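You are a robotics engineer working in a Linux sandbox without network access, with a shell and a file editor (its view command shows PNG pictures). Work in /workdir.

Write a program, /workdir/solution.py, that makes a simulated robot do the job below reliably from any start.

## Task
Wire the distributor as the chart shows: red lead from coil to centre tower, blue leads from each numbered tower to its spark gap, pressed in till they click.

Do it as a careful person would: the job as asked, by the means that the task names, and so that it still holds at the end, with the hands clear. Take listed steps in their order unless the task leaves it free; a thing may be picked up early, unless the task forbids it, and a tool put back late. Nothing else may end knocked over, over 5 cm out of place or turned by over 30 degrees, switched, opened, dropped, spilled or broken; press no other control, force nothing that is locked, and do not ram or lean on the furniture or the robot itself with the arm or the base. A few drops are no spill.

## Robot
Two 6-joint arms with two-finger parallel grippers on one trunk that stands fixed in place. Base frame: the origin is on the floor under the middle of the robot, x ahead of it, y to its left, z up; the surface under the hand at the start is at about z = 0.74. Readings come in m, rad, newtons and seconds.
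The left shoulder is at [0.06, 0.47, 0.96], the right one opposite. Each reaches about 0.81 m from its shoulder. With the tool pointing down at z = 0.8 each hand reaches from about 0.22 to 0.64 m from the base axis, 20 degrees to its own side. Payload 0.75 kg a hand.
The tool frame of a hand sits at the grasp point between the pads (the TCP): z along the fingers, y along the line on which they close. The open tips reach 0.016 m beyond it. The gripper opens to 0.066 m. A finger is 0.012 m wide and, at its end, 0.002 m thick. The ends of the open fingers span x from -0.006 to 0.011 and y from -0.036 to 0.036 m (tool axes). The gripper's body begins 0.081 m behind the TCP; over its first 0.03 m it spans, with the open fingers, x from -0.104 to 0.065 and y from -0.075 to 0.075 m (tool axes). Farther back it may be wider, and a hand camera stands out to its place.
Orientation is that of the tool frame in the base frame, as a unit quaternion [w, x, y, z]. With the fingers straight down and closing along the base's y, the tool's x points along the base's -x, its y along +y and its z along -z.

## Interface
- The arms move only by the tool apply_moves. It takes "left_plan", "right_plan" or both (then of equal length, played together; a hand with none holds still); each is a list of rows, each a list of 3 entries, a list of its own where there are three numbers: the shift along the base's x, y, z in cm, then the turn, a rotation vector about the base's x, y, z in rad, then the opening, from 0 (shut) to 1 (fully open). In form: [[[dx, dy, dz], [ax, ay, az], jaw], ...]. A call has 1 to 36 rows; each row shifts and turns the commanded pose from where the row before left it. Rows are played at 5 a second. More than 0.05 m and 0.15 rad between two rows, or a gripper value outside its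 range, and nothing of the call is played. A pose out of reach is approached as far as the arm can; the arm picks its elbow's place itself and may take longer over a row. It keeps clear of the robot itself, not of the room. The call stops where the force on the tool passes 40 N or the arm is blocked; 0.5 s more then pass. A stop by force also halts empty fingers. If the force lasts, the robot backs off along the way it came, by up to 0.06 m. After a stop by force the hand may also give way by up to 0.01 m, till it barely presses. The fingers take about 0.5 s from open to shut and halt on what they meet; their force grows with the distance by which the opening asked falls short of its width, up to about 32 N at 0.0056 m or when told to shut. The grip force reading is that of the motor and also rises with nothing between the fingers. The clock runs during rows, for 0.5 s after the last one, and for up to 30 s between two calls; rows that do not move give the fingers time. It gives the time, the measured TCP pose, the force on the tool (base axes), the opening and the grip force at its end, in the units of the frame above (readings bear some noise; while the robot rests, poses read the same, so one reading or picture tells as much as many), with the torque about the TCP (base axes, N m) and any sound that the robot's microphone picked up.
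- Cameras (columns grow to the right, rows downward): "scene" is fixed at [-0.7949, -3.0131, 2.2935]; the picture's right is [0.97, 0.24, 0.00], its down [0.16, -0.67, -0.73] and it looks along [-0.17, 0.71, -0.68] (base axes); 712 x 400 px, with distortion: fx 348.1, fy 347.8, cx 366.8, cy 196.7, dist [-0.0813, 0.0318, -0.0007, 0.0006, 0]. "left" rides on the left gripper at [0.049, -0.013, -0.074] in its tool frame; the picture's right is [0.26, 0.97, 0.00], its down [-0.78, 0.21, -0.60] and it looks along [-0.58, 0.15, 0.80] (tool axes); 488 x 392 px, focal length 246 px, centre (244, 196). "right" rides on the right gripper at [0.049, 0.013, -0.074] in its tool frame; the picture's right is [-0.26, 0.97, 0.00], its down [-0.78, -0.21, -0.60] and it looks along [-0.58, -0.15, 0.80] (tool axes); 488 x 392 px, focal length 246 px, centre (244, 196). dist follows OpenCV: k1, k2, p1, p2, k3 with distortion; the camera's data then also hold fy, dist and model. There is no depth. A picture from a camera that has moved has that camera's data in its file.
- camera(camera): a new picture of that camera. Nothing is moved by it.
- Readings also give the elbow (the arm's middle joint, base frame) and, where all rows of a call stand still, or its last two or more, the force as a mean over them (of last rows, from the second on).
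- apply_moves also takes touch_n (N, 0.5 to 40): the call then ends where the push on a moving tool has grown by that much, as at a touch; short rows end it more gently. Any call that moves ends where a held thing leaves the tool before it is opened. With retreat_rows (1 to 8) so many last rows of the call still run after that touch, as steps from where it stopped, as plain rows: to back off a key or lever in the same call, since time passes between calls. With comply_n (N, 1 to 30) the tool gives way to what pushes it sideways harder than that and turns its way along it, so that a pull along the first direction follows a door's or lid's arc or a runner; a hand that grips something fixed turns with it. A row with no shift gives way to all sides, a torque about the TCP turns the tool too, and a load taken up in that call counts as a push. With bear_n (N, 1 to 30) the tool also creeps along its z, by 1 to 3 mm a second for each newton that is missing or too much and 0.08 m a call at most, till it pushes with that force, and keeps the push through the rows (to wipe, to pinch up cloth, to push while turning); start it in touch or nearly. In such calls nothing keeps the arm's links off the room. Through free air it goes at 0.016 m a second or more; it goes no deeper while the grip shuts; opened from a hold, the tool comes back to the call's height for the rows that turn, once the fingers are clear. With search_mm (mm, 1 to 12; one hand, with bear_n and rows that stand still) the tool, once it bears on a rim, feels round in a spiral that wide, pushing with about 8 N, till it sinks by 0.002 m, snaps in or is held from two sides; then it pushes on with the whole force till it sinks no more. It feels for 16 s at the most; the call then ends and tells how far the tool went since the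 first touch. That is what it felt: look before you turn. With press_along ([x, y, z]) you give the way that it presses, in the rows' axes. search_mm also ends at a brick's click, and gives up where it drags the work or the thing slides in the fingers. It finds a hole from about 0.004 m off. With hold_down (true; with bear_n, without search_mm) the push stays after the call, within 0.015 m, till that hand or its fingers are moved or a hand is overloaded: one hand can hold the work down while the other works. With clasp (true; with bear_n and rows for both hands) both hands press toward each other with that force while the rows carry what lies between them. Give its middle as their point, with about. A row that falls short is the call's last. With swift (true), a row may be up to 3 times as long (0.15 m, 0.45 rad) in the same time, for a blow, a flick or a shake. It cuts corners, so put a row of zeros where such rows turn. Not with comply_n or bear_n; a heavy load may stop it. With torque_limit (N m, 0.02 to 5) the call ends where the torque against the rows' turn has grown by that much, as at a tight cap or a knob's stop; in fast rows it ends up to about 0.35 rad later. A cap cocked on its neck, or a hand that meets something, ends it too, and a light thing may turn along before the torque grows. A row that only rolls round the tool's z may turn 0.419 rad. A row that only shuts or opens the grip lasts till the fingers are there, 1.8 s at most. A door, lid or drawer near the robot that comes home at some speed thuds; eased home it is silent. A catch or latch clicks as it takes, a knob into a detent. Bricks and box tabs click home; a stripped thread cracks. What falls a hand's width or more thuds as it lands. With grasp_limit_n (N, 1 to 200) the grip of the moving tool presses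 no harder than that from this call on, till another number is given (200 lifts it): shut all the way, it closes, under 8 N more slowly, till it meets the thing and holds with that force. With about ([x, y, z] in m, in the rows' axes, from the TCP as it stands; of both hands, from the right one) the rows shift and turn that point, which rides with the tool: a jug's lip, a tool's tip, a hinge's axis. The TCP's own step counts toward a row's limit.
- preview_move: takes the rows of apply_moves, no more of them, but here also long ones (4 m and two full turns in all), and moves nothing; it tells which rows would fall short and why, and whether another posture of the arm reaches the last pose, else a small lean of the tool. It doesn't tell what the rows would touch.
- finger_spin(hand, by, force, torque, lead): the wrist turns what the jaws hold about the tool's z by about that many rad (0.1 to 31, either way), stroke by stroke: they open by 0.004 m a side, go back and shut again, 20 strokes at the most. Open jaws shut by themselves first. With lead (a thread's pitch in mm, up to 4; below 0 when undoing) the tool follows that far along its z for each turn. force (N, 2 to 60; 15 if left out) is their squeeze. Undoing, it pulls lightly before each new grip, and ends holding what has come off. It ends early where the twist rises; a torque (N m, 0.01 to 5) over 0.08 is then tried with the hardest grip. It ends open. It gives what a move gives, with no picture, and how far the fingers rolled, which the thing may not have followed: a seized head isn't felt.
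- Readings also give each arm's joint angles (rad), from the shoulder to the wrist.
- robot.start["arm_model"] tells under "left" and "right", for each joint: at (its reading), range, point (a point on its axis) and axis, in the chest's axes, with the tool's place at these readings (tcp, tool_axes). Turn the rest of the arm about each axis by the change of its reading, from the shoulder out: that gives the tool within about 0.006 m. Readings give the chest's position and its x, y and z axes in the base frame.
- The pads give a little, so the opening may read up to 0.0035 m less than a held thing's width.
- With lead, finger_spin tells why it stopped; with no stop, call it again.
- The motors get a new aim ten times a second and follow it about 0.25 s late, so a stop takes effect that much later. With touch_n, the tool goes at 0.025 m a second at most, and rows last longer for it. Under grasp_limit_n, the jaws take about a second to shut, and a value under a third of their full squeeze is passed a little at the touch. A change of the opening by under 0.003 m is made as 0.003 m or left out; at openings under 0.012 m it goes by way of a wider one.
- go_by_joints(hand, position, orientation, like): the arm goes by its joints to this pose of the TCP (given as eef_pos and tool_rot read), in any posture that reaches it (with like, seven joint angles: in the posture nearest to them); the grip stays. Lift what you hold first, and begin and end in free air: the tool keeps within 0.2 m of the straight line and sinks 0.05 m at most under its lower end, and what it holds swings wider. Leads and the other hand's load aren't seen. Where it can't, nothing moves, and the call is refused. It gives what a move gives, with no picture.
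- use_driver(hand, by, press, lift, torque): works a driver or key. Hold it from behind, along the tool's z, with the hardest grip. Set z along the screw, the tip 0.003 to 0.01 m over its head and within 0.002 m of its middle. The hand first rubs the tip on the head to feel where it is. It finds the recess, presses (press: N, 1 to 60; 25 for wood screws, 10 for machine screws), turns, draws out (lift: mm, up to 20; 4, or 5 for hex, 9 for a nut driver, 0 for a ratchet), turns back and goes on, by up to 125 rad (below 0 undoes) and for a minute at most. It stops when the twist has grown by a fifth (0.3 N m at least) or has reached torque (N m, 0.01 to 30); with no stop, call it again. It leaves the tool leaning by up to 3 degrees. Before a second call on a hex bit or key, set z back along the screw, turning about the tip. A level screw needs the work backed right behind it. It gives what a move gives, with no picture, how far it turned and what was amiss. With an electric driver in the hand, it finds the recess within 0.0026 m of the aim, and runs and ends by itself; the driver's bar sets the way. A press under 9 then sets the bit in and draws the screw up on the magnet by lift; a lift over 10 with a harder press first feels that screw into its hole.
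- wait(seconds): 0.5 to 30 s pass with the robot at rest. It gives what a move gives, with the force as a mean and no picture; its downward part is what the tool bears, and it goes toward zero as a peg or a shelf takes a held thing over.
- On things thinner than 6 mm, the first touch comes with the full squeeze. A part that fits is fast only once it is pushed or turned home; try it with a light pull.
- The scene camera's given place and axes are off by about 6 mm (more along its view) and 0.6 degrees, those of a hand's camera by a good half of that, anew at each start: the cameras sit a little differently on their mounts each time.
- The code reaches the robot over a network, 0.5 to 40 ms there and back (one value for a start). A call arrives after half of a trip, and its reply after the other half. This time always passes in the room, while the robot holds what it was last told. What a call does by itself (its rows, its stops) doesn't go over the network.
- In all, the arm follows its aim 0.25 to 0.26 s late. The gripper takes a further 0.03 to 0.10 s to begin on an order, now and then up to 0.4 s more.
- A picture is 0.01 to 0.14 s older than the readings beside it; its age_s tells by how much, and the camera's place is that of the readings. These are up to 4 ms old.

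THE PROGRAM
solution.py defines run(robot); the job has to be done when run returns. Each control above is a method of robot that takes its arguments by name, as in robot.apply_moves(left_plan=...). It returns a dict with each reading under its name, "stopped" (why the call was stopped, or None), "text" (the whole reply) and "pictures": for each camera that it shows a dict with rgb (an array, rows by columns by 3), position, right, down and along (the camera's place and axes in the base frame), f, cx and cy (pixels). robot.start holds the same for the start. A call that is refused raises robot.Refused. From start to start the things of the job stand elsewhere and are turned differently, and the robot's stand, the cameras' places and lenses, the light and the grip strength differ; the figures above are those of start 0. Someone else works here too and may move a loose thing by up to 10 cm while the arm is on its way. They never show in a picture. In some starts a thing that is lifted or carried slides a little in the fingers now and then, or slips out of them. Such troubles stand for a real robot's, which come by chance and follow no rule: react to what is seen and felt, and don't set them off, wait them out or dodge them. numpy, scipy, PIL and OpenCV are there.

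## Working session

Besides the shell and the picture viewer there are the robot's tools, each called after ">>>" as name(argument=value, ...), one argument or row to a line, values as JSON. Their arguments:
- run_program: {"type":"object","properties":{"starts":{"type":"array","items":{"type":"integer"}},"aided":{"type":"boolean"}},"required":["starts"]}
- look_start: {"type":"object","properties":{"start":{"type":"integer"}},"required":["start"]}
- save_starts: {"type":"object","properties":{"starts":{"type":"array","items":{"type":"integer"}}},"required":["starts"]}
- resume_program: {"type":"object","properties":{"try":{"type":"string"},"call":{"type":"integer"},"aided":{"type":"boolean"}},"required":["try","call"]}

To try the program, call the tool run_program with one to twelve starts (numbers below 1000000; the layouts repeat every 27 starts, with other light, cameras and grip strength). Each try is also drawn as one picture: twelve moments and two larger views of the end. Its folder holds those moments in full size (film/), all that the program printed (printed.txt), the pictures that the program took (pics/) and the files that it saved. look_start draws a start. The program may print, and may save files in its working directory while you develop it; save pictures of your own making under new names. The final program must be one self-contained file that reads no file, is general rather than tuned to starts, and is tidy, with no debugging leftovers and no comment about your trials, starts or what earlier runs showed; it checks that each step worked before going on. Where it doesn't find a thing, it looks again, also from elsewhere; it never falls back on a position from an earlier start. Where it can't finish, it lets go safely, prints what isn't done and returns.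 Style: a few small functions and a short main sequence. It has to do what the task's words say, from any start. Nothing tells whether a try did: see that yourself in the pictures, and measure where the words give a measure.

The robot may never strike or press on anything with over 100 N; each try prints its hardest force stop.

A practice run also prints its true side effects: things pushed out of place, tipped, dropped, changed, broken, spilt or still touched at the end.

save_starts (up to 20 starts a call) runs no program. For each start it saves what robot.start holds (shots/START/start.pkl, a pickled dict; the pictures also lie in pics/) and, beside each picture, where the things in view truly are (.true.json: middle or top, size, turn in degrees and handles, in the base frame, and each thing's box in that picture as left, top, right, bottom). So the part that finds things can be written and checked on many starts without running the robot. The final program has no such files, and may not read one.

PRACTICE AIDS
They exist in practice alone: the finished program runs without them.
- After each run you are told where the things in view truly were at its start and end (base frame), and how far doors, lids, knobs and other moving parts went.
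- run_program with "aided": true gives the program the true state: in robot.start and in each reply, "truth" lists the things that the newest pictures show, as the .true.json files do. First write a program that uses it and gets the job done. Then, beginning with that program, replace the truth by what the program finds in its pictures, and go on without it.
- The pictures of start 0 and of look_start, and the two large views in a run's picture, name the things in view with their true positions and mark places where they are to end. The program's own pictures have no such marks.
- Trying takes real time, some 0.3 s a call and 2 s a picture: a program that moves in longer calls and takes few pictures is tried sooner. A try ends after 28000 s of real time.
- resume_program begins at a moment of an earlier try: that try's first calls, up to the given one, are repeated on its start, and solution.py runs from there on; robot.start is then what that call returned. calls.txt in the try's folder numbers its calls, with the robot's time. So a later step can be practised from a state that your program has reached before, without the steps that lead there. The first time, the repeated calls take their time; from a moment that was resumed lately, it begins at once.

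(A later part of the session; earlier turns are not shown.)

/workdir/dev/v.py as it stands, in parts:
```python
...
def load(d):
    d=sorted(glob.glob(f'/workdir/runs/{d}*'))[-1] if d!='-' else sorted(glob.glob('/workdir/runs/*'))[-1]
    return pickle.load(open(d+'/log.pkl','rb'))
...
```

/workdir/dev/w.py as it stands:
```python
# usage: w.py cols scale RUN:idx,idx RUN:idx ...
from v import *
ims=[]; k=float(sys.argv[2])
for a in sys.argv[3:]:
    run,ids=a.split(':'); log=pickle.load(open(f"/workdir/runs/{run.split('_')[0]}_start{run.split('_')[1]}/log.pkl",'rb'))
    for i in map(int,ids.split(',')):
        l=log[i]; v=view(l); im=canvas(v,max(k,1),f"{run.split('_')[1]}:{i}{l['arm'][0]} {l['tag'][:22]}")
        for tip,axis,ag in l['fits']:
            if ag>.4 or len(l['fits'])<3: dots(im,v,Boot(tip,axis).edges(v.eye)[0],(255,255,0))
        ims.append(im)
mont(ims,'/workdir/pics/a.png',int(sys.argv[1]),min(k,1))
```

>>> run_program(
  starts=[1,2,6,10,19,3,7,13,22,9,14,16],
  aided=true,
)

```text
start 1: the program ran to its end; ended at 1709 s after 881 calls; force stops 4, the hardest at 54 N; side effects: none; picture: runs/042_start1/film.png
truly, at the start (base frame, m): red ignition lead middle [0.476, 0.228, 0.744]; lead boot middle [0.377, 0.269, 0.748], turned -101.0 degrees; lead boot middle [0.369, 0.226, 0.748], turned -101.0 degrees; blue ignition lead middle [0.357, 0.259, 0.75]; lead boot middle [0.247, 0.222, 0.748], turned -76.0 degrees; lead boot middle [0.258, 0.179, 0.748], turned -75.0 degrees; blue ignition lead middle [0.356, -0.158, 0.778]; blue ignition lead middle [0.461, -0.28, 0.744]; lead boot middle [0.343, -0.319, 0.748], turned -61.0 degrees; lead boot middle [0.364, -0.358, 0.748], turned -61.0 degrees; blue ignition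 lead middle [0.506, -0.437, 0.744]; lead boot middle [0.382, -0.422, 0.748], turned -87.0 degrees; lead boot middle [0.385, -0.466, 0.748], turned -87.0 degrees; wiring chart middle [0.706, 0.064, 0.873], turned -90.0 degrees
truly, at the end (base frame, m): red ignition lead middle [0.482, 0.05, 1.002]; lead boot middle [0.48, 0.105, 0.898], turned -150.0 degrees; lead boot middle [0.48, 0.0, 0.901], turned -152.0 degrees; blue ignition lead middle [0.412, 0.044, 0.97]; lead boot middle [0.503, 0.024, 0.895], turned -114.0 degrees; lead boot middle [0.368, 0.015, 0.832], turned -106.0 degrees; blue ignition lead middle [0.413, 0.014, 0.897]; lead boot middle [0.456, 0.024, 0.896], turned 115.0 degrees; lead boot middle [0.368, -0.038, 0.832], turned -76.0 degrees; blue ignition lead middle [0.417, -0.056, 0.976]; lead boot middle [0.368, -0.091, 0.831], turned -5.0 degrees; lead boot middle [0.504, -0.024, 0.895], turned 2.0 degrees; blue ignition lead middle [0.396, -0.097, 0.976]; lead boot middle [0.368, -0.144, 0.831], turned 25.0 degrees; lead boot middle [0.456, -0.025, 0.895], turned 21.0 degrees
All five leads are in.

start 2: the program ran to its end; ended at 1487 s after 828 calls; force stops 0; side effects: none; picture: runs/042_start2/film.png
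truly, at the start (base frame, m): red ignition lead middle [0.464, 0.357, 0.744]; lead boot middle [0.357, 0.362, 0.748], turned -80.0 degrees; lead boot middle [0.365, 0.318, 0.748], turned -80.0 degrees; blue ignition lead middle [0.341, 0.532, 0.744]; lead boot middle [0.225, 0.487, 0.748], turned -58.0 degrees; lead boot middle [0.248, 0.449, 0.748], turned -58.0 degrees; blue ignition lead middle [0.437, -0.144, 0.746]; lead boot middle [0.311, -0.147, 0.748], turned -77.0 degrees; lead boot middle [0.331, -0.213, 0.755], turned -67.0 degrees; blue ignition lead middle [0.319, -0.19, 0.744]; lead boot middle [0.199, -0.167, 0.748], turned -89.0 degrees; lead boot middle [0.196, -0.212, 0.748], turned -91.0 degrees; blue ignition lead middle [0.444, -0.36, 0.744]; lead boot middle [0.32, -0.372, 0.748], turned -74.0 degrees; lead boot middle [0.332, -0.414, 0.748], turned -74.0 degrees; wiring chart middle [0.629, -0.031, 0.873], turned -92.0 degrees
truly, at the end (base frame, m): red ignition lead middle [0.446, 0.15, 0.994]; lead boot middle [0.43, 0.1, 0.901], turned -90.0 degrees; lead boot middle [0.43, 0.205, 0.898], turned -177.0 degrees; blue ignition lead middle [0.358, 0.095, 0.965]; lead boot middle [0.453, 0.124, 0.895], turned -75.0 degrees; lead boot middle [0.318, 0.115, 0.831], turned -116.0 degrees; blue ignition lead middle [0.352, 0.003, 0.973]; lead boot middle [0.318, -0.044, 0.831], turned -47.0 degrees; lead boot middle [0.406, 0.075, 0.895], turned -43.0 degrees; blue ignition lead middle [0.368, 0.046, 0.974]; lead boot middle [0.318, 0.009, 0.831], turned -48.0 degrees; lead boot middle [0.454, 0.076, 0.895], turned -39.0 degrees; blue ignition lead middle [0.367, 0.061, 0.959]; lead boot middle [0.319, 0.062, 0.831], turned -52.0 degrees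; lead boot middle [0.406, 0.125, 0.895], turned -115.0 degrees
All five leads are in.

start 6: the simulator could not run this start; take another

start 10: the program ran to its end; ended at 1645 s after 882 calls; force stops 4, the hardest at 49 N; side effects: none; picture: runs/042_start10/film.png
truly, at the start (base frame, m): red ignition lead middle [0.394, 0.331, 0.744]; lead boot middle [0.313, 0.385, 0.748], turned -128.0 degrees; lead boot middle [0.286, 0.35, 0.748], turned -127.0 degrees; blue ignition lead middle [0.515, 0.425, 0.745]; lead boot middle [0.397, 0.461, 0.748], turned -99.0 degrees; lead boot middle [0.392, 0.421, 0.749], turned -95.0 degrees; blue ignition lead middle [0.416, -0.067, 0.744]; lead boot middle [0.292, -0.049, 0.748], turned -84.0 degrees; lead boot middle [0.296, -0.093, 0.748], turned -84.0 degrees; blue ignition lead middle [0.514, -0.227, 0.744]; lead boot middle [0.392, -0.202, 0.748], turned -91.0 degrees; lead boot middle [0.391, -0.246, 0.748], turned -91.0 degrees; blue ignition lead middle [0.506, -0.315, 0.744]; lead boot middle [0.383, -0.296, 0.748], turned -89.0 degrees; lead boot middle [0.384, -0.34, 0.748], turned -89.0 degrees; wiring chart middle [0.674, 0.231, 0.874], turned -98.0 degrees
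truly, at the end (base frame, m): red ignition lead middle [0.508, 0.193, 0.988]; lead boot middle [0.48, 0.15, 0.901], turned -100.0 degrees; lead boot middle [0.48, 0.254, 0.899], turned 170.0 degrees; blue ignition lead middle [0.411, 0.163, 0.976]; lead boot middle [0.503, 0.174, 0.896], turned -138.0 degrees; lead boot middle [0.368, 0.165, 0.831], turned -149.0 degrees; blue ignition lead middle [0.423, 0.085, 0.976]; lead boot middle [0.368, 0.059, 0.831], turned -16.0 degrees; lead boot middle [0.504, 0.126, 0.895], turned -23.0 degrees; blue ignition lead middle [0.411, 0.168, 0.901]; lead boot middle [0.456, 0.174, 0.895], turned 25.0 degrees; lead boot middle [0.369, 0.112, 0.831], turned -15.0 degrees; blue ignition lead middle [0.396, 0.057, 0.976]; lead boot middle [0.368, 0.006, 0.831], turned 6.0 degrees; lead boot middle [0.456, 0.126, 0.895], turned 5.0 degrees
All five leads are in.

start 19: the program ran to its end; ended at 2371 s after 1260 calls; force stops 9, the hardest at 41 N; side effects: none; picture: runs/042_start19/film.png
truly, at the start (base frame, m): red ignition lead middle [0.381, 0.114, 0.745]; lead boot middle [0.292, 0.13, 0.748], turned -109.0 degrees; lead boot middle [0.277, 0.088, 0.748], turned -107.0 degrees; blue ignition lead middle [0.489, 0.247, 0.747]; lead boot middle [0.404, 0.336, 0.749], turned -126.0 degrees; lead boot middle [0.376, 0.301, 0.749], turned -125.0 degrees; blue ignition lead middle [0.536, -0.348, 0.747]; lead boot middle [0.43, -0.289, 0.748], turned -111.0 degrees; lead boot middle [0.431, -0.291, 0.765], turned -128.0 degrees; blue ignition lead middle [0.486, -0.389, 0.746]; lead boot middle [0.362, -0.376, 0.748], turned -85.0 degrees; lead boot middle [0.367, -0.431, 0.748], turned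 -81.0 degrees; blue ignition lead middle [0.498, -0.467, 0.744]; lead boot middle [0.378, -0.499, 0.748], turned -65.0 degrees; lead boot middle [0.396, -0.539, 0.748], turned -65.0 degrees; wiring chart middle [0.664, 0.006, 0.874], turned -86.0 degrees
truly, at the end (base frame, m): red ignition lead middle [0.513, -0.001, 0.982]; lead boot middle [0.48, -0.05, 0.901], turned -123.0 degrees; lead boot middle [0.48, 0.054, 0.898], turned 179.0 degrees; blue ignition lead middle [0.406, -0.009, 0.971]; lead boot middle [0.368, -0.035, 0.832], turned -74.0 degrees; lead boot middle [0.504, -0.026, 0.898], turned -25.0 degrees; blue ignition lead middle [0.416, -0.098, 0.975]; lead boot middle [0.368, -0.141, 0.832], turned -21.0 degrees; lead boot middle [0.504, -0.074, 0.895], turned -17.0 degrees; blue ignition lead middle [0.397, -0.145, 0.976]; lead boot middle [0.368, -0.194, 0.831], turned 16.0 degrees; lead boot middle [0.456, -0.075, 0.895], turned 9.0 degrees; blue ignition lead middle [0.387, -0.062, 0.975]; lead boot middle [0.368, -0.088, 0.831], turned -22.0 degrees; lead boot middle [0.456, -0.026, 0.895], turned -59.0 degrees
All five leads are in.

start 3: the program ran to its end; ended at 1816 s after 869 calls; force stops 0; side effects: none; picture: runs/042_start3/film.png
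truly, at the start (base frame, m): red ignition lead middle [0.473, 0.133, 0.745]; lead boot middle [0.393, 0.193, 0.748], turned -128.0 degrees; lead boot middle [0.366, 0.158, 0.748], turned -128.0 degrees; blue ignition lead middle [0.486, 0.291, 0.744]; lead boot middle [0.365, 0.316, 0.748], turned -92.0 degrees; lead boot middle [0.364, 0.272, 0.748], turned -92.0 degrees; blue ignition lead middle [0.319, -0.068, 0.763]; lead boot middle [0.279, -0.181, 0.749], turned -56.0 degrees; blue ignition lead middle [0.385, -0.336, 0.744]; lead boot middle [0.261, -0.329, 0.748], turned -83.0 degrees; lead boot middle [0.266, -0.372, 0.748], turned -83.0 degrees; blue ignition lead middle [0.428, -0.574, 0.744]; lead boot middle [0.319, -0.515, 0.748], turned -108.0 degrees; lead boot middle [0.305, -0.557, 0.748], turned -108.0 degrees; wiring chart middle [0.675, 0.045, 0.873], turned -86.0 degrees
truly, at the end (base frame, m): red ignition lead middle [0.504, -0.008, 0.989]; lead boot middle [0.48, -0.05, 0.901], turned -126.0 degrees; lead boot middle [0.48, 0.054, 0.898], turned 172.0 degrees; blue ignition lead middle [0.419, -0.049, 0.975]; lead boot middle [0.503, -0.026, 0.895], turned -125.0 degrees; lead boot middle [0.368, -0.035, 0.831], turned -121.0 degrees; blue ignition lead middle [0.438, -0.109, 0.928]; lead boot middle [0.455, -0.074, 0.895], turned 21.0 degrees; lead boot middle [0.368, -0.193, 0.831], turned -25.0 degrees; blue ignition lead middle [0.389, -0.072, 0.967]; lead boot middle [0.456, -0.026, 0.895], turned 25.0 degrees; lead boot middle [0.368, -0.088, 0.831], turned 8.0 degrees; blue ignition lead middle [0.418, -0.108, 0.975]; lead boot middle [0.368, -0.141, 0.831], turned -27.0 degrees; lead boot middle [0.504, -0.074, 0.895],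 turned -23.0 degrees
All five leads are in.

start 7: the simulator could not run this start; take another

start 13: the simulator could not run this start; take another

start 22: the program ran to its end; ended at 1729 s after 929 calls; force stops 0; side effects: none; picture: runs/042_start22/film.png
truly, at the start (base frame, m): red ignition lead middle [0.542, 0.276, 0.744]; lead boot middle [0.434, 0.287, 0.748], turned -84.0 degrees; lead boot middle [0.44, 0.243, 0.748], turned -84.0 degrees; blue ignition lead middle [0.568, 0.344, 0.744]; lead boot middle [0.452, 0.385, 0.748], turned -99.0 degrees; lead boot middle [0.443, 0.342, 0.748], turned -99.0 degrees; blue ignition lead middle [0.408, -0.127, 0.788]; lead boot middle [0.303, -0.122, 0.749], turned -72.0 degrees; lead boot middle [0.31, -0.168, 0.75], turned -77.0 degrees; blue ignition lead middle [0.447, -0.208, 0.744]; lead boot middle [0.323, -0.206, 0.748], turned -81.0 degrees; lead boot middle [0.33, -0.249, 0.748], turned -81.0 degrees; blue ignition lead middle [0.562, -0.449, 0.744]; lead boot middle [0.468, -0.369, 0.748], turned -120.0 degrees; lead boot middle [0.446, -0.407, 0.748], turned -120.0 degrees
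truly, at the end (base frame, m): red ignition lead middle [0.535, 0.101, 1.002]; lead boot middle [0.53, 0.155, 0.898], turned -144.0 degrees; lead boot middle [0.53, 0.05, 0.901], turned -141.0 degrees; blue ignition lead middle [0.468, 0.049, 0.975]; lead boot middle [0.553, 0.074, 0.895], turned -125.0 degrees; lead boot middle [0.418, 0.065, 0.831], turned -157.0 degrees; blue ignition lead middle [0.502, -0.075, 0.949]; lead boot middle [0.418, -0.094, 0.832], turned 60.0 degrees; lead boot middle [0.506, 0.025, 0.895], turned 53.0 degrees; blue ignition lead middle [0.45, 0.025, 0.975]; lead boot middle [0.505, 0.074, 0.895], turned -104.0 degrees; lead boot middle [0.418, 0.012, 0.831], turned -17.0 degrees; blue ignition lead middle [0.467, -0.011, 0.976]; lead boot middle [0.418, -0.041, 0.831], turned -10.0 degrees; lead boot middle [0.554, 0.026, 0.895], turned -18.0 degrees
All five leads are in.

start 9: the simulator could not run this start; take another

start 14: the program did not end by itself; ended at 168 s after 80 calls; force stops 0; side effects: wj lead a is still touched; picture: runs/042_start14/film.png
truly, at the start (base frame, m): red ignition lead middle [0.32, 0.267, 0.744]; lead boot middle [0.22, 0.229, 0.748], turned -57.0 degrees; lead boot middle [0.244, 0.192, 0.748], turned -57.0 degrees; blue ignition lead middle [0.377, 0.475, 0.744]; lead boot middle [0.285, 0.391, 0.748], turned -58.0 degrees; blue ignition lead middle [0.451, -0.157, 0.745]; lead boot middle [0.325, -0.176, 0.748], turned -57.0 degrees; lead boot middle [0.349, -0.213, 0.748], turned -57.0 degrees; blue ignition lead middle [0.419, -0.265, 0.744]; lead boot middle [0.289, -0.273, 0.748], turned -73.0 degrees; lead boot middle [0.337, -0.37, 0.752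], turned -50.0 degrees; blue ignition lead middle [0.342, -0.325, 0.746]; wiring chart middle [0.656, 0.142, 0.873], turned -79.0 degrees
truly, at the end (base frame, m): red ignition lead middle [0.391, 0.126, 0.991]; lead boot middle [0.43, 0.155, 0.908], turned -151.0 degrees; lead boot middle [0.392, 0.129, 0.873], turned -150.0 degrees; blue ignition lead middle [0.377, 0.475, 0.744]; lead boot middle [0.285, 0.391, 0.748], turned -58.0 degrees; blue ignition lead middle [0.451, -0.157, 0.745]; lead boot middle [0.325, -0.176, 0.748], turned -57.0 degrees; lead boot middle [0.349, -0.213, 0.748], turned -57.0 degrees; blue ignition lead middle [0.419, -0.265, 0.744]; lead boot middle [0.289, -0.273, 0.748], turned -73.0 degrees; lead boot middle [0.337, -0.37, 0.752], turned -50.0 degrees; blue ignition lead middle [0.342, -0.325, 0.746]; wiring chart middle [0.656, 0.142, 0.873], turned -79.0 degrees

start 16: the program did not end by itself; ended at 146 s after 68 calls; force stops 0; side effects: wj lead a is still touched; picture: runs/042_start16/film.png
truly, at the start (base frame, m): red ignition lead middle [0.344, 0.338, 0.744]; lead boot middle [0.237, 0.338, 0.748], turned -78.0 degrees; lead boot middle [0.246, 0.295, 0.748], turned -79.0 degrees; blue ignition lead middle [0.491, 0.499, 0.744]; lead boot middle [0.37, 0.472, 0.748], turned -67.0 degrees; lead boot middle [0.387, 0.431, 0.748], turned -67.0 degrees; blue ignition lead middle [0.39, -0.096, 0.748]; lead boot middle [0.275, -0.061, 0.748], turned -61.0 degrees; lead boot middle [0.3, -0.109, 0.749], turned -55.0 degrees; blue ignition lead middle [0.483, -0.261, 0.744]; lead boot middle [0.364, -0.226, 0.748], turned -96.0 degrees; lead boot middle [0.359, -0.27, 0.748], turned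 -96.0 degrees; blue ignition lead middle [0.454, -0.376, 0.744]; lead boot middle [0.332, -0.354, 0.748], turned -90.0 degrees; lead boot middle [0.332, -0.398, 0.748], turned -90.0 degrees; wiring chart middle [0.701, 0.06, 0.873], turned -109.0 degrees
truly, at the end (base frame, m): red ignition lead middle [0.44, 0.177, 1.001]; lead boot middle [0.479, 0.205, 0.918], turned -145.0 degrees; lead boot middle [0.443, 0.179, 0.884], turned -146.0 degrees; blue ignition lead middle [0.491, 0.499, 0.744]; lead boot middle [0.37, 0.472, 0.748], turned -67.0 degrees; lead boot middle [0.387, 0.431, 0.748], turned -67.0 degrees; blue ignition lead middle [0.39, -0.096, 0.748]; lead boot middle [0.275, -0.061, 0.748], turned -61.0 degrees; lead boot middle [0.3, -0.109, 0.749], turned -55.0 degrees; blue ignition lead middle [0.483, -0.261, 0.744]; lead boot middle [0.364, -0.226, 0.748], turned -96.0 degrees; lead boot middle [0.359, -0.27, 0.748], turned -96.0 degrees; blue ignition lead middle [0.454, -0.376, 0.744]; wiring chart middle [0.701, 0.06, 0.873], turned -109.0 degrees
```

```bash
cd /workdir; free -m; nproc; df -h . | tail -1; ls runs | grep 042; for s in 14 16; do ls -la runs/042_start$s; cat runs/042_start$s/printed.txt | tail -5; tail -3 runs/042_start$s/notes.txt | cut -c1-200; tail -2 runs/042_start$s/calls.txt | cut -c1-200; done; cat dev/s.sh dev/l.sh
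```

```text
               total        used        free      shared  buff/cache   available
Mem:            3984         354        3355          13         506        3630
Swap:              0           0           0
2
/dev/vda        252G  4.2G   78G   6% /
042_start1
042_start10
042_start13
042_start14
042_start16
042_start19
042_start2
042_start22
042_start3
042_start6
042_start7
042_start9
total 1400
drwxr-xr-x   4 agent agent    4096 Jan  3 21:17 .
drwxr-xr-x 172 agent agent    4096 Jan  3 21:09 ..
-rw-r--r--   1 agent agent    1650 Jan  1  1970 calls.txt
drwxr-xr-x   2 agent agent    4096 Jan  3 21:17 film
-rw-r--r--   1 agent agent 1291141 Jan  1  1970 film.png
-rw-r--r--   1 agent agent    1000 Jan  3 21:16 notes.txt
drwxr-xr-x   2 agent agent    4096 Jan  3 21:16 pics
-rw-r--r--   1 agent agent       0 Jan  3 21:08 printed.txt
-rw-r--r--   1 agent agent  109139 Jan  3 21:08 solution.py
-rw-r--r--   1 agent agent    2631 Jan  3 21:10 states.pkl
c76 p24   off [0.3 1.1 6.7] [-1.3  0. ] 218 0.64
c79 p26   one [ 0.2 -0.5  3.7] [-0.6 -0.9] 265
c79 p26   off [ 0.2 -0.6  3.9] [-1.1 -0.2] 221 0.62
79 165.3 s camera
80 167.5 s apply_moves
total 1524
drwxr-xr-x   4 agent agent    4096 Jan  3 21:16 .
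drwxr-xr-x 172 agent agent    4096 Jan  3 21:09 ..
-rw-r--r--   1 agent agent    1391 Jan  1  1970 calls.txt
drwxr-xr-x   2 agent agent    4096 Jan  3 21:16 film
-rw-r--r--   1 agent agent 1418809 Jan  1  1970 film.png
-rw-r--r--   1 agent agent     804 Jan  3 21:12 notes.txt
drwxr-xr-x   2 agent agent    4096 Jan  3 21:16 pics
-rw-r--r--   1 agent agent       0 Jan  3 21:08 printed.txt
-rw-r--r--   1 agent agent  109139 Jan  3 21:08 solution.py
-rw-r--r--   1 agent agent    2631 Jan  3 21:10 states.pkl
c63 p18 watch 0.54 0.36 50
c66 p20   one [-0.1  0.4  6. ] [-0.3 -0.4] 261
c66 p20   off [0.2 0.2 5.9] [-0.6  0. ] 180 0.75
67 146.0 s camera
68 146.3 s camera
#!/bin/bash
# s.sh RUN start... : one line per step
r=$1; shift; L=${@:-$(ls /workdir/runs | grep ^$r | sed 's/.*start//' | sort -n)}
for s in $L; do echo "## $s"; grep -E "${P:-free|plan|take|OOPS|hooked|EXC}" /workdir/runs/${r}_start$s/notes.txt | sed 's/  */ /g; s/\[ /[/g; s/ \]/]/g; s/\. / /g; s/\.\]/]/g; s/\b0\.\([0-9]\)/.\1/g; s/second_end/2nd/; s/first_end/1st/; s/did not get through its move (stopped in/stop/; s/ True//; s/ cost / $/; s/^c[0-9]* //' | cut -c1-${W:-130} | head -${N:-60}; done
#!/bin/bash
# l.sh RUN START LEAD : compact story from a lead on
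awk -v k="===== $3 " 'index($0,k){f=1} f' /workdir/runs/$1_start$2/notes.txt | grep -E "${P:- free | plan | take |OOPS|draw|cable|chosen|EXC}" | cut -d' ' -f2- | sed 's/  */ /g; s/\[ /[/g; s/ \]/]/g; s/\. / /g; s/\.\]/]/g; s/\b0\.\([0-9]\)/.\1/g; s/ cost / $/; s/ ((.*//; s/the lead hangs awkwardly.*/awk/; s/second_end/2nd/; s/first_end/1st/; s/take_and_plug.//; s/did not get through its move (stopped in row [0-9]*/stop/; s/.move.follow.command//; s/.follow.command//; s/OOPS the/!!/; s/OOPS/!!/; s/chosen blue/ch/' | cut -c1-${W:-110} | head -${N:-40} | tr '\n' ';'; echo
```

```bash
cd /workdir && cat src/h_plug.py
```

```text
# ---------------------------------------------------------------- plugging a boot in

Entry = namedtuple("Entry", "cost socket heading way rise", defaults=[0])    # rise keeps a low-hanging free boot off the table


def way_back(point, entry, distance):
    """A point on the way out from a socket: first off the boot, then along the entry's way."""
    return point - 0.02 * level(entry.heading) - distance * level(entry.way) + (0.007 + 0.2 * distance) * EZ


def entries(bench, arm, held, name, headings=None):
    """For each heading of the hand at a socket, how awkward it is and the best way to come and go."""
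    widest = 65 if name == "tower 1" else 115      # from farther round, lead 1 would be wound about the red one
    feet = [bench.board.socket(other) for other in bench.plugged if other.startswith("gap") or other in bench.lead.sockets]
    for heading in bench.heading(arm, np.arange(-10, widest + 1, 5)) if headings is None else headings:
        point, axes = upright_pose(held, bench.board.socket(name) - PIN * EZ, heading)
        cost = max(bench.strain(arm, point + z * EZ, axes, 0.022) for z in (0, 0.03)) + 3 * bench.failures(name, heading, 0.2)
        cost += 4 * ramp(arm.stretch(point, axes), 0.57, 0.6)
        cost += 5 * (name == "tower 2" and arm is bench.right)    # its fingers wedge against the centre boot
        cost += 6 * max([((point - foot) @ level(heading) > 0.06) * ramp(abs((point - foot) @ axes[:, 1]), 0.077, 0.057)
                         for foot in feet], default=0)    # the gripper's rail must not get caught behind a lead
        ways = [Entry(cost, name, heading, heading + veer) for veer in (0, 0.5, -0.5, 1, -1)]
        yield ways[0] if cost > 20 else min(entry._replace(cost=cost + 0.3 * abs(entry.way - heading) + sum(
            min(bench.strain(arm, way_back(point, entry, distance), axes, 0.024), 12) / 4 for distance in (0.02, 0.045, 0.07, 0.1)))
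            for entry in ways)


def onward_costs(bench, arms, name):
    """For each arm and slant of the grip, how awkward a socket is to reach and from which heading."""
    costs = {}
    for arm in arms:
        for tilt in TILTS:
            entry = min(entries(bench, arm, usual_grip(tilt), name))
            costs[arm, tilt] = entry.cost + 0.7 * ((TILT - tilt) / (8 * DEG)) ** 2 + (arm is not bench.busy), entry.heading
    return costs


def watch_socket(bench, arm, name):
    """Sets the other hand's camera to look at a socket across this hand's line of sight, where there is room for that."""
    watcher, top, choices = bench.other(arm), bench.board.socket(name), []
    (centres, radii), watcher.opening = arm.balls(*arm.pose(), arm.width), FULL_OPENING
    for heading in bench.heading(watcher, np.arange(-10, 121, 6)):
        for pitch, distance in ((56, 0.22), (46, 0.22), (36, 0.22), (56, 0.28), (46, 0.28), (36, 0.28)):
            pose = watcher.watch_pose(top, heading, pitch * DEG, distance)
            sight = top + 0.004 * EZ - np.outer(np.arange(0.02, 0.2, 0.006), tool_axes(heading, (pitch + 17) * DEG)[:, 2])
            clear = min(bench.clearances(sight).min(), (cdist(sight, centres) - radii).min())
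            apart = (cdist(watcher.balls(*pose, FULL_OPENING)[0], centres) - radii).min()
            choices.append((8 * (level(heading) @ level(bearing(arm.pose()[1][:, 2]))) ** 2 + 6 * ramp(clear, 0.008, 0)
                            + 10 * ramp(apart, 0.08, 0.04) + 15 * (distance - 0.22), pose))
    cost, pose = bench.easiest(watcher, choices, 0.02)
    note('watch', cost, bench.strain(watcher, *pose, FULL_OPENING, 0.02), round(bearing(pose[1][:, 2]) / DEG))
    if cost + bench.strain(watcher, *pose, FULL_OPENING, 0.02) < 8:
        bench.watcher = watcher
        with suppress(Trouble):
            bench.travel(watcher, *pose, 2)


def seen_across(boot, view, side):
    """Corrects a held boot's range, and its slant toward its own hand's camera, by a view from the side."""
    sight, grip = level(bearing(boot.tip - view.eye)), boot.at(GRIP_AT)
    guesses = [Boot(boot.tip + a * sight, grip - boot.tip + (b - a) * sight, boot.colour)
               for a in np.arange(-12, 13, 3) * MM for b in (-1.5 * MM, 1.5 * MM)]
    return max((guess.fitted([view, side], lambda fit: np.r_[(fit.at(GRIP_AT) - grip) / 0.003, (fit.axis - boot.axis) / 0.15], (3, 2, 2))
                for guess in guesses), key=lambda fit: fit.agree)


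def pin_offset(bench, arm, name, pin_free=False):
    """From the socket's mouth to the pin's tip, and the turn that would set the boot upright."""
    view = bench.close_look(arm)
    boot = measure_held(arm, view, pin_free and not bench.watcher)
    if bench.watcher and (side := bench.close_look(bench.watcher)).agree > 60:
        note('  one', ((boot.tip - bench.board.socket(name)) / MM).round(1), (boot.axis[:2] / DEG).round(1), int(side.agree))
        boot = seen_across(boot, view, side)
        arm.held = in_tool(boot, *arm.seen_pose(view))
    if view.agree < 10:
        raise Trouble(f"the {name} can't be made out")
    offset = boot.tip - bench.board.socket(name)
    if offset[2] < -6 * MM and sample(colour_maps(view), view.project(boot.at(0.002))[None, None])[0, 0, 1] > 0.8:
        offset[:2] = 0.012 * unit(view.eye - boot.tip)[:2]    # brass that shows below the mouth is before the post
    note('  off', (offset / MM).round(1), (boot.axis[:2] / DEG).round(1), int(view.agree), boot.agree)
    return offset, np.cross(boot.axis, EZ)


def hover(bench, arm, name):
    """Brings the pin just above the socket's mouth, with the boot upright; gives its height."""
    for attempt in range(9):
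        offset, spin = pin_offset(bench, arm, name, True)
        swing = arm.jacobian(arm.held.tip)[:, 1]
        miss, upright = offset - 0.004 * swing / swing[2], np.linalg.norm(spin) < (1.5 + 0.5 * attempt) * DEG
        if attempt == 8 or upright and np.hypot(*miss[:2]) < (1 + 0.1 * attempt) * MM and abs(miss[2]) < 2.5 * MM:
            return offset[2]
        if offset[2] < 1 * MM:
            if attempt == 0:
                arm.relax()
            arm.shift((0.006 - offset[2]) * EZ, arm.held.tip)
        elif upright:
            arm.shift(-miss * (1 if attempt < 3 else 0.7), arm.held.tip)
        else:
            arm.lean(spin, arm.held.tip)


def enter(bench, arm, name):
    """Sets the pin lightly on the socket and nudges it, by sight, till it has dropped into the hole."""
    for _ in range(4):
        arm.lower(hover(bench, arm, name) + 0.007, arm.held.tip)
        note('lowered')
        for _ in range(4):
            offset, spin = pin_offset(bench, arm, name)
            aside = np.hypot(*offset[:2])
            if offset[2] < -1.4 * MM and aside < min(-offset[2] - 0.3 * MM, 3.5 * MM):
                return offset, spin
            if aside > 5 * MM or offset[2] < -5 * MM:
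                break
            arm.shift(np.r_[-1.3 * offset[:2], -0.0015 - max(offset[2], 0)], arm.held.tip)
    raise Trouble(f"the pin did not find the {name}")


def press(arm, most):
    """Pushes straight down, ever harder and giving way to the sides, till just after the boot has snapped in."""
    start, snaps, forces = arm.q, arm.snaps, []
    with suppress(Trouble):
        for _ in range(16):
            last = arm.snaps > snaps
            step = arm.jacobian(arm.held.tip).T @ np.r_[0.5 * arm.force[:2], np.clip(arm.force[2] - most, -4, 0)] / STIFFNESS
            step[3:] += 0.3 * (start - arm.q)[3:]
            arm.command([step / 2] * 2)
            forces.append(f'{arm.force[2]:.0f}/{np.hypot(*arm.force[:2]):.0f}/{(arm.pose(start)[0] - arm.pose()[0])[2] / MM:.0f}' + '*' * (arm.snaps > snaps))
            if last or arm.pose(start)[0][2] - arm.pose()[0][2] > 0.018:
                break
    arm.relax()
    note('  press', *forces)


def grip_higher(arm):
    """Moves the fingers back up a boot that stands in its socket, if they have slid down it."""
    short = 0.006 - (TIPS - arm.held.at(PIN)) @ arm.held.axis
    if short > 0.002:
        note('higher', short / MM)
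        arm.grip(0.021)
        before = arm.pose()[0]
        arm.shift(short * EZ)
        arm.held = Boot(arm.held.tip - (arm.pose()[0] - before)[2] * arm.held.axis, arm.held.axis, arm.held.colour)
        arm.grip(0)


def push_home(bench, arm, name):
    """Enters and presses till the boot has been heard to snap in and is seen to sit deep, or is seen to sit on its post."""
    watch_socket(bench, arm, name)
    snaps, (offset, spin) = arm.snaps, pin_offset(bench, arm, name, True)
    for most in (30, 34, 36, 37):
        if offset[2] > -6 * MM or np.hypot(*offset[:2]) > 9 * MM:
            offset, spin = enter(bench, arm, name)
        else:
            grip_higher(arm)
        if np.linalg.norm(spin) > 1.2 * DEG:
            arm.lean(spin, arm.held.tip)
        press(arm, most)
        offset, spin = pin_offset(bench, arm, name)
        if offset[2] < (-10 if arm.snaps > snaps else -13) * MM and np.hypot(*offset[:2]) < 9 * MM and (arm.snaps > snaps or most > 30):
            return
    raise Trouble(f"the boot did not snap into the {name}")


def withdraw(bench, arm, entry, distance):
    """Draws the hand back along an entry's way; where a lead has hooked it, it gives way and slips out sideways."""
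    (point, axes), gone, side, sidesteps = arm.pose(), 0, 0, 0
    while sidesteps < 5:
        pose, hooked = bench.nearly(arm, way_back(point, entry, gone), axes), True
        if gone > 0.04 and bench.strain(arm, *pose, arm.opening) > 20:
            return
        with suppress(Trouble):
            arm.go(*pose, 1, 1)
            hooked = np.linalg.norm(arm.force) > 11 and gone > 0
        if hooked:
            note('hooked', gone, arm.force, arm.torque)
            side, sidesteps = side or np.sign(arm.torque[2]), sidesteps + 1
            point, gone = point + 0.025 * side * level(entry.heading + 90 * DEG), max(gone - 0.03, 0.001)
        elif gone < distance:
            gone += 0.022
        else:
            return
    raise Trouble("a lead has hooked the hand")


def bring(bench, arm, entry):
    """Carries the held boot to just above a socket; gives the entry as it was made."""
    name, top, height = entry.socket, bench.board.socket(entry.socket), 0.024 + entry.rise
    point, axes = upright_pose(arm.held, top + height * EZ, entry.heading)
    bench.travel(arm, *bench.nearly(arm, way_back(point, entry, 0.11), axes))
    arm.feel_slack()
    measure_held(arm, bench.close_look(arm))
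    entry = min(entries(bench, arm, arm.held, name, entry.heading + np.arange(-3, 4) * 3 * DEG),
                key=lambda other: other.cost + 3 * abs(other.heading - entry.heading))
    note('entry', name, 'cost', entry.cost, 'h', round(entry.heading / DEG), 'w', round(entry.way / DEG))
    if entry.cost > 30:
        raise Trouble(f"the hand can't get at the {name} with the boot as it is held")
    point, axes = upright_pose(arm.held, top + height * EZ, entry.heading)
    for distance in (0.055, 0):
        arm.go(*bench.nearly(arm, way_back(point, entry, distance), axes), 1, 0.012)
    arm.go(*upright_pose(arm.held, top + 0.009 * EZ, entry.heading), 0.6, 0.005)
    note('  force', arm.force)
    return entry


def plug(bench, arm, entry):
    """Plugs the held boot into a socket, lets go of it and draws back."""
    bench.choice = entry.socket, entry.heading
    if np.linalg.norm(arm.place(arm.held.at(0.008)) - bench.board.socket(entry.socket)) > 0.012:
        entry = bring(bench, arm, entry)
    bench.doubtful = arm, entry.socket
    push_home(bench, arm, entry.socket)
    bench.plugged, bench.doubtful = bench.plugged + (entry.socket,), None
    arm.release(0.024)
    bench.dismiss_watcher()
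    withdraw(bench, arm, entry, 0.15 if bench.anchor() is None else 0.05)
```

```bash
cd /workdir/dev && cat > zh.py <<'E'
import pickle,sys,numpy as np,glob
# z history of seated boots: zh.py RUN [start]
for d in sorted(glob.glob(f'../runs/{sys.argv[1]}_start{sys.argv[2] if len(sys.argv)>2 else "*"}')):
    try: log=pickle.load(open(d+'/log.pkl','rb'))
    except: continue
    bx,by,_=log[-1]['board']; S={'C':(50,115,898),'M':(50,10,901),'T1':(74,34,895),'T2':(26,34,895),'T3':(74,-14,895),'T4':(26,-14,895),'G1':(-62,25,831),'G2':(-62,-28,831),'G3':(-62,-81,831),'G4':(-62,-134,831)}
    print('##',d[8:],end=' ')
    for n,(x,y,z) in S.items():
        last=None; out=[]
        for i,l in enumerate(log):
            for t in l['truth'] or []:
                c=np.array(t['centre'])*1000-[bx*1000+x,by*1000+y,z]
                if 'boot' in t['name'] and np.hypot(*c[:2])<8 and abs(c[2])<14:
                    if last is None and c[2]<1.2: last=0
                    elif last is not None and abs(c[2]-last)>1.3: last=c[2]; out.append(f'p{i}:{last:.1f}')
        if out: print(n,*out[:10],end='; ')
    print()
E
python zh.py 042; grep -h '!!' ../runs/042_start19/notes.txt | cut -c1-170; grep -ho 'heard: [a-z ,]*' ../runs/0[234]*/notes.txt | cut -c1-22 | sort | uniq -c
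```

```text
## 042_start1 
## 042_start10 
## 042_start19 T1 p123:2.0; 
## 042_start2 
## 042_start22 
## 042_start3 
c454 p121 !! False (stopped in row 7 (left hand): the force on the tool passed its limit at 40 N ; the commanded pose is now the measured one)
c460 p122 !! False (stopped in row 3 (left hand): the force on the tool passed its limit at 40 N ; the commanded pose is now the measured one)
c462 p122 !! False (stopped in row 3 (left hand): the force on the tool passed its limit at 40 N ; the commanded pose is now the measured one)
c464 p122 !! False (stopped in row 3 (left hand): the force on the tool passed its limit at 40 N ; the commanded pose is now the measured one)
c465 p122 !! False (stopped in row 4 (left hand): the force on the tool passed its limit at 41 N ; the commanded pose is now the measured one)
c471 p123 !! False (stopped in row 3 (left hand): the force on the tool passed its limit at 40 N ; the commanded pose is now the measured one)
c473 p123 !! False (stopped in row 3 (left hand): the force on the tool passed its limit at 40 N ; the commanded pose is now the measured one)
c475 p123 !! False (stopped in row 3 (left hand): the force on the tool passed its limit at 40 N ; the commanded pose is now the measured one)
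c476 p123 !! False (stopped in row 4 (left hand): the force on the tool passed its limit at 40 N ; the commanded pose is now the measured one)
      1 heard: pop
     25 heard: thud
      3 heard: thud stopped in
```

```bash
cd /workdir/dev && sed -n '/^c442 /,/^c490 /p' ../runs/042_start19/notes.txt | grep -v '!!' | cut -c1-190 | head -24; grep -B3 -A3 'heard: pop' ../runs/0[234]*/notes.txt | cut -c1-200; python w.py 3 1 042_19:119,122,123,124,436,438
```

```text
c442 p119   press 4/5/4 8/1/6 12/3/7 14/4/10* 17/5/11*
c444 p121   one [ -0.3   0.5 -14. ] [ 0.4 -0.5] 180
c444 p121   off [  0.6   0.2 -14. ] [-1.1 -0. ] 99 0.70
c451 p121 hooked 0.09 [ 11.  -12.3  -9.5] [ 0.42 -0.17  0.97]
c453 p121 hooked 0.08 [  7.9 -10.2  -7.4] [ 0.32 -0.13  0.82]
c454 p121 OOPS the left arm did not get through its move (stopped in row 7  park/travel/follow/command
c454 p121   at [  7. 164. 162.] [ 0.717 -0.349 -0.604] [-0.9  0.3  2.   1.7  0.4 -2. ] [  8.9 -12.8  -8. ] [ 1.  -0.3  1.9]
c456 p122 observed
c464 p122 ===== 2 4 1011.20
c465 p122 OOPS the left arm did not get through its move (stopped in row 4  fetch/use/travel/follow/command
c465 p122   at [ -6. 176. 148.] [ 0.702 -0.295 -0.648] [-0.9  0.3  2.   1.5  0.4 -2. ] [ 11.9 -16.6  -8.4] [1.4 0.  2.2]
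c467 p123 observed
c475 p123 ===== 2 4 1030.70
c476 p123 OOPS the left arm did not get through its move (stopped in row 4  fetch/use/travel/follow/command
c476 p123   at [-16. 186. 142.] [ 0.695 -0.256 -0.672] [-1.   0.3  2.   1.5  0.4 -2. ] [ 0.  -1.2  0.5] [ 0.02  0.05 -0.01]
c478 p124 observed
c486 p124 ===== 2 4 1064.00
c493 p127 ((blue [ 0.36  -0.374] 5 0.00 -1 -1 0.98) (blue [ 0.376 -0.496] 26 0.00 -1 0 0.06) (blue [ 0.366 -0.428] 9 0.94 1 -1 0.98) (blue [ 0.395 -0.536] 25 0.00 1 0 0.06) (blue [ 0.443 -0.
c493 p127 chosen blue [ 0.443 -0.294  0.748] 30
c503 p130 held [ 0.5  0.7 11.4] [-0.868  0.02  -0.497] 15.20
c511 p132 seen ((1.57 0.85) (1.37 0.83) (0.65 0.48)) pairs ()
c513 p133 seen ((-9 0.86)) pairs (-11.40 -20.63 -24.89)
c516 p134 seen ((2.05 0.89) (-9 0.86) (-9 0.83)) pairs (-10.30 -10.45 -11.40)
c517 p134 free [  68.   50. -123.] [0.26 0.03 0.97]
../runs/032_start24/notes.txt-c204 p60   off [  0.1   0.8 -14.4] [0.3 0.5] 153 0.64
../runs/032_start24/notes.txt-c210 p60 take r [-64. -78.  92.] [0. 0. 1.] cost 4.42 h 23 0.00 38 28 ()
../runs/032_start24/notes.txt-c219 p64 held [ 0.8 -2.   7.2] [-0.784 -0.019 -0.62 ] 15.10
../runs/032_start24/notes.txt:c232 p64 !! False (heard: pop)
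../runs/032_start24/notes.txt-c233 p64   press 4/6/0 -3/1/0 -8/2/0 -9/2/-0 -10/3/-0 -13/1/-0 -14/7/-2 -12/5/-2 -16/3/-2 -14/6/-4 -14/8/-5 -10/9/-9 -3/1/-26
../runs/032_start24/notes.txt-c234 p65   off [ 5.8 10.9 12.4] [-0.7 -2.6] 232 0.70
../runs/032_start24/notes.txt-c238 p65   slack [ 1.  7. 10.  5.  3.  2.] [ 2. 18.  7. -9. -3. 16.]
```

View /workdir/pics/a.png

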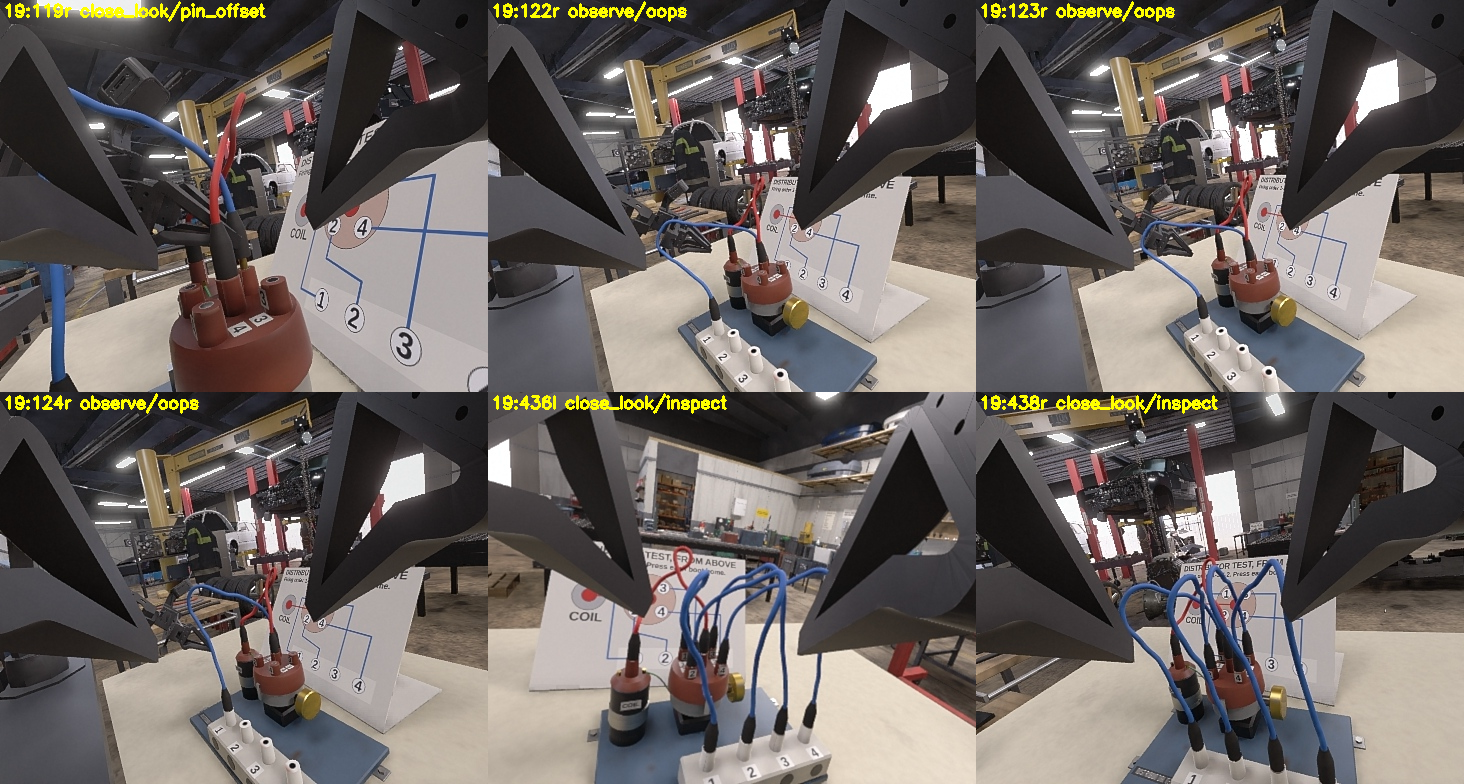

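```bash
cd /workdir/dev && for s in 1 10 19 2 3 22; do echo "## $s"; P='=====|OOPS|hooked|entry|draw ' N=70 W=70 ./l.sh 042 $s 0 | sed 's/===== \([0-9]\) [0-9]* [0-9.]*/=\1/g; s/entry //g; s/p[0-9]* =/=/g'; done; echo; for d in ../runs/03[014]_* ../runs/02[89]_*; do grep -B12 hooked $d/notes.txt 2>/dev/null | grep -q . && echo -n "${d##*/}: " && awk '/entry/{e=$4" "$5" h"$(NF-2)" w"$NF} /hooked/{printf "%s@%s ", e,$4}' $d/notes.txt && echo; done
```

```text
## 1
=0;p25 coil $.00 h -59 w -59;=0;p52 centre tower $.00 h 11 w 11;=1;p74 gap 1 $.00 h -14 w -14;=1;p97 tower 1 $2.22 h -29 w -58;p111 hooked .09 [12.7 -13.4 -9.8] [.49 -.43 1.22];p111 hooked .08 [8 -10.2 -8.3] [.32 -.4 .9];p111 !! left arm stop park/travel;p112 hooked 0 [11 -16.6 -11.5] [1.2 -.6 2.4];p112 hooked .00 [-2.2 .9 .7] [.04 .01 0];=2;p125 gap 2 $.36 h 26 w 54;=2;p142 !! left arm stop 2nd/plug/bring/travel;=2;p149 !!re is no boot between the fingers 2nd/take_loose/shut_on/measur;=2;p153 draw left -3.88 -127;p153 !! fingers missed the cable 2nd/draw_out;=2;p160 !!re is no boot between the fingers 2nd/take_loose/shut_on/measur;=2;p169 tower 2 $1.05 h -64 w -64;=3;p189 gap 3 $.03 h 86 w 86;=3;p212 tower 3 $.62 h 96 w 96;=4;p235 gap 4 $.09 h 116 w 116;=4;p254 tower 4 $.98 h 101 w 101;
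## 10
=0;p18 coil $.00 h -90 w -90;=0;p49 centre tower $.06 h 10 w 10;=1;p80 gap 1 $.00 h -60 w -60;=1;p101 tower 1 $9.06 h -45 w -45;p117 hooked 0 [3.3 -2.8 -1.2] [.43 .14 .41];p117 hooked .00 [-1.9 -15.8 -7.4] [0 -1 3.4];p117 hooked .00 [.6 -3.4 -.5] [.27 -.03 .6];p117 hooked .00 [-17.9 5.7 9.7] [2.2 -.3 3];p117 hooked .00 [-19.4 6.2 8.5] [1.1 -.7 3.2];p117 !! a lead has hooked the hand 2nd/plug/withdraw;=2;p134 gap 2 $.06 h 81 w 81;=2;p164 tower 2 $.66 h -55 w -55;=3;p190 gap 3 $.05 h 75 w 75;=3;p208 tower 3 $1.03 h 70 w 70;=4;p240 gap 4 $.07 h 100 w 100;=4;p305 tower 4 $1.61 h 90 w 119;
## 19
=0;p18 !! awk;=0;p28 coil $.00 h -90 w -90;=0;p45 centre tower $.20 h -5 w -5;=1;p73 !! awk;=1;p82 !! awk;=1;p92 gap 1 $.00 h 10 w 10;=1;p111 tower 1 $3.31 h -30 w -58;p121 hooked .09 [11 -12.3 -9.5] [.42 -.17 .97];p121 hooked .08 [7.9 -10.2 -7.4] [.32 -.13 .82];p121 !! left arm stop park/travel;=2;p122 !! left arm stop fetch/use/travel;=2;p123 !! left arm stop fetch/use/travel;=2;p134 !! awk;=2;p144 gap 2 $.06 h 68 w 68;=2;p161 tower 2 $15.12 h 65 w 65;=3;p182 !! something is in the right hand's way fetch/pick_up/go;=3;p187 !! something is in the right hand's way fetch/pick_up/go;=3;p196 !! awk;=3;p206 gap 3 $.08 h 70 w 70;=3;p223 tower 3 $.63 h 95 w 95;=4;p246 gap 4 $.07 h 105 w 105;=4;p267 tower 4 $1.04 h 100 w 100;p349 !! pin did not find the tower 4 2nd/plug/push_home/enter;=4;=4;p359 tower 4 $2.65 h 112 w 112;
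## 2
=0;p19 coil $.00 h -90 w -90;=0;p40 centre tower $.09 h 10 w 10;=1;p65 gap 1 $.30 h -25 w -82;=1;p84 tower 1 $3.43 h -30 w -30;=2;p107 gap 2 $.17 h 45 w 45;=2;p130 tower 2 $1.92 h -60 w -60;=3;p158 gap 3 $2.01 h 41 w 41;=3;p189 tower 3 $.68 h 100 w 100;=4;p215 gap 4 $.16 h 42 w 42;=4;p232 tower 4 $2.20 h 105 w 105;
## 3
=0;p25 coil $.00 h -99 w -99;=0;p44 centre tower $.31 h -9 w -9;=1;p65 gap 1 $.00 h -29 w -29;=1;p86 tower 1 $2.92 h -29 w -29;=2;p112 gap 2 $.05 h 101 w 101;=2;p128 !!re is no boot between the fingers 2nd/take_loose/shut_on/measur;=2;p136 tower 2 $5.79 h -64 w -64;=3;p158 gap 3 $.08 h 66 w 66;=3;p179 tower 3 $.65 h 101 w 101;=4;p205 !! awk;=4;p218 !! awk;=4;p231 gap 4 $.12 h 61 w 61;=4;p250 tower 4 $.98 h 106 w 106;
## 22
=0;p18 coil $.00 h -55 w -55;=0;p40 centre tower $.01 h 10 w 10;=1;p72 gap 1 $.00 h -68 w -68;=1;p103 tower 1 $3.54 h -30 w -30;=2;p120 !! awk;=2;p132 gap 2 $.08 h 75 w 75;=2;p154 tower 2 $2.50 h -60 w -60;=3;p182 gap 3 $.10 h 80 w 80;=3;p201 tower 3 $.84 h 75 w 75;=4;p280 gap 4 $.65 h 15 w 15;=4;p305 tower 4 $.69 h 100 w 100;p329 hooked .09 [3.3 14.3 -9] [.39 -.3 -.87];p329 hooked .06 [-15 8 -5.7] [.36 -.37 -1.18];

031_start19: tower 1 h-30 w-58@0.02 tower 1 h-30 w-58@0.02 tower 1 h-30 w-58@0.00 tower 1 h-30 w-58@0.00 tower 1 h-30 w-58@0.00 tower 1 h-30 w-58@a 
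034_start10: tower 1 h-45 w-45@0 tower 1 h-45 w-45@0.00 
034_start2: gap 2 h95 w95@0.02 gap 2 h95 w95@0.00 gap 2 h95 w95@0.00 gap 2 h95 w95@0.00 gap 2 h95 w95@0.00 
034_start6: tower 2 h-65 w-65@0.02 tower 2 h83 w83@0.02 tower 2 h83 w83@0.00 tower 2 h83 w83@0.00 tower 2 h83 w83@0.00 tower 2 h83 w83@0.00 tower 2 h83 w83@0.02 tower 2 h83 w83@0.09 tower 2 h83 w83@0.06 tower 2 h83 w83@0.03 tower 2 h83 w83@0.00 
028_start1: tower 1 h-64 w-64@0.02 tower 1 h-64 w-64@0.00 tower 1 h-64 w-64@0.00 tower 1 h-64 w-64@0.00 tower 1 h-64 w-64@0.00 tower 1 h-64 w-64@0.00 tower 1 h-64 w-64@0.00 tower 1 h-64 w-64@0.00 tower 1 h-64 w-64@0.00 tower 1 h-64 w-64@0.00 tower 1 h-64 w-64@0.00 tower 1 h-64 w-64@0.00 tower 1 h-64 w-64@0.00 tower 1 h-64 w-64@0.00 tower 1 h-64 w-64@0.00 tower 1 h-64 w-64@0.00 tower 1 h-64 w-64@0.00 tower 1 h-64 w-64@0.00 tower 1 h-64 w-64@0.00 tower 1 h-64 w-64@0.00 tower 1 h-64 w-64@0.00 tower 1 h-64 w-64@a tower 1 h-64 w-64@0.04 tower 1 h-64 w-64@0.01 
028_start10: tower 1 h-69 w-12@0.04 
028_start18: gap 4 h115 w115@0 gap 4 h115 w115@0.02 gap 4 h115 w115@0.02 
028_start6: tower 3 h100 w100@0 
029_start1: tower 1 h-30 w-58@0.09 tower 1 h-30 w-58@0.08 tower 1 h-30 w-58@0 tower 1 h-30 w-58@0.00 tower 1 h-30 w-58@0.00 tower 1 h-30 w-58@0.00 tower 1 h-30 w-58@0.00 gap 2 h10 w68@0.02 
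029_start20: tower 2 h66 w95@0.09 
029_start23: gap 3 h85 w85@0.02 gap 3 h85 w85@0.00 gap 3 h85 w85@0.00 gap 3 h85 w85@0.00 gap 3 h85 w85@0.00 gap 3 h85 w85@0.02 gap 3 h85 w85@0.02 gap 3 h85 w85@0.02 gap 3 h85 w85@0.00 gap 3 h85 w85@0.02 gap 3 h85 w85@0.02 gap 3 h85 w85@0.02 gap 3 h85 w85@0.00 gap 3 h85 w85@0.00 gap 3 h85 w85@0.02 gap 3 h85 w85@0.00 gap 3 h85 w85@0.00 gap 3 h85 w85@0.00 gap 3 h85 w85@0.00 gap 3 h85 w85@0.02 gap 3 h85 w85@0.00 gap 3 h85 w85@0.00 gap 3 h85 w85@0.00 gap 3 h85 w85@0.00 
```

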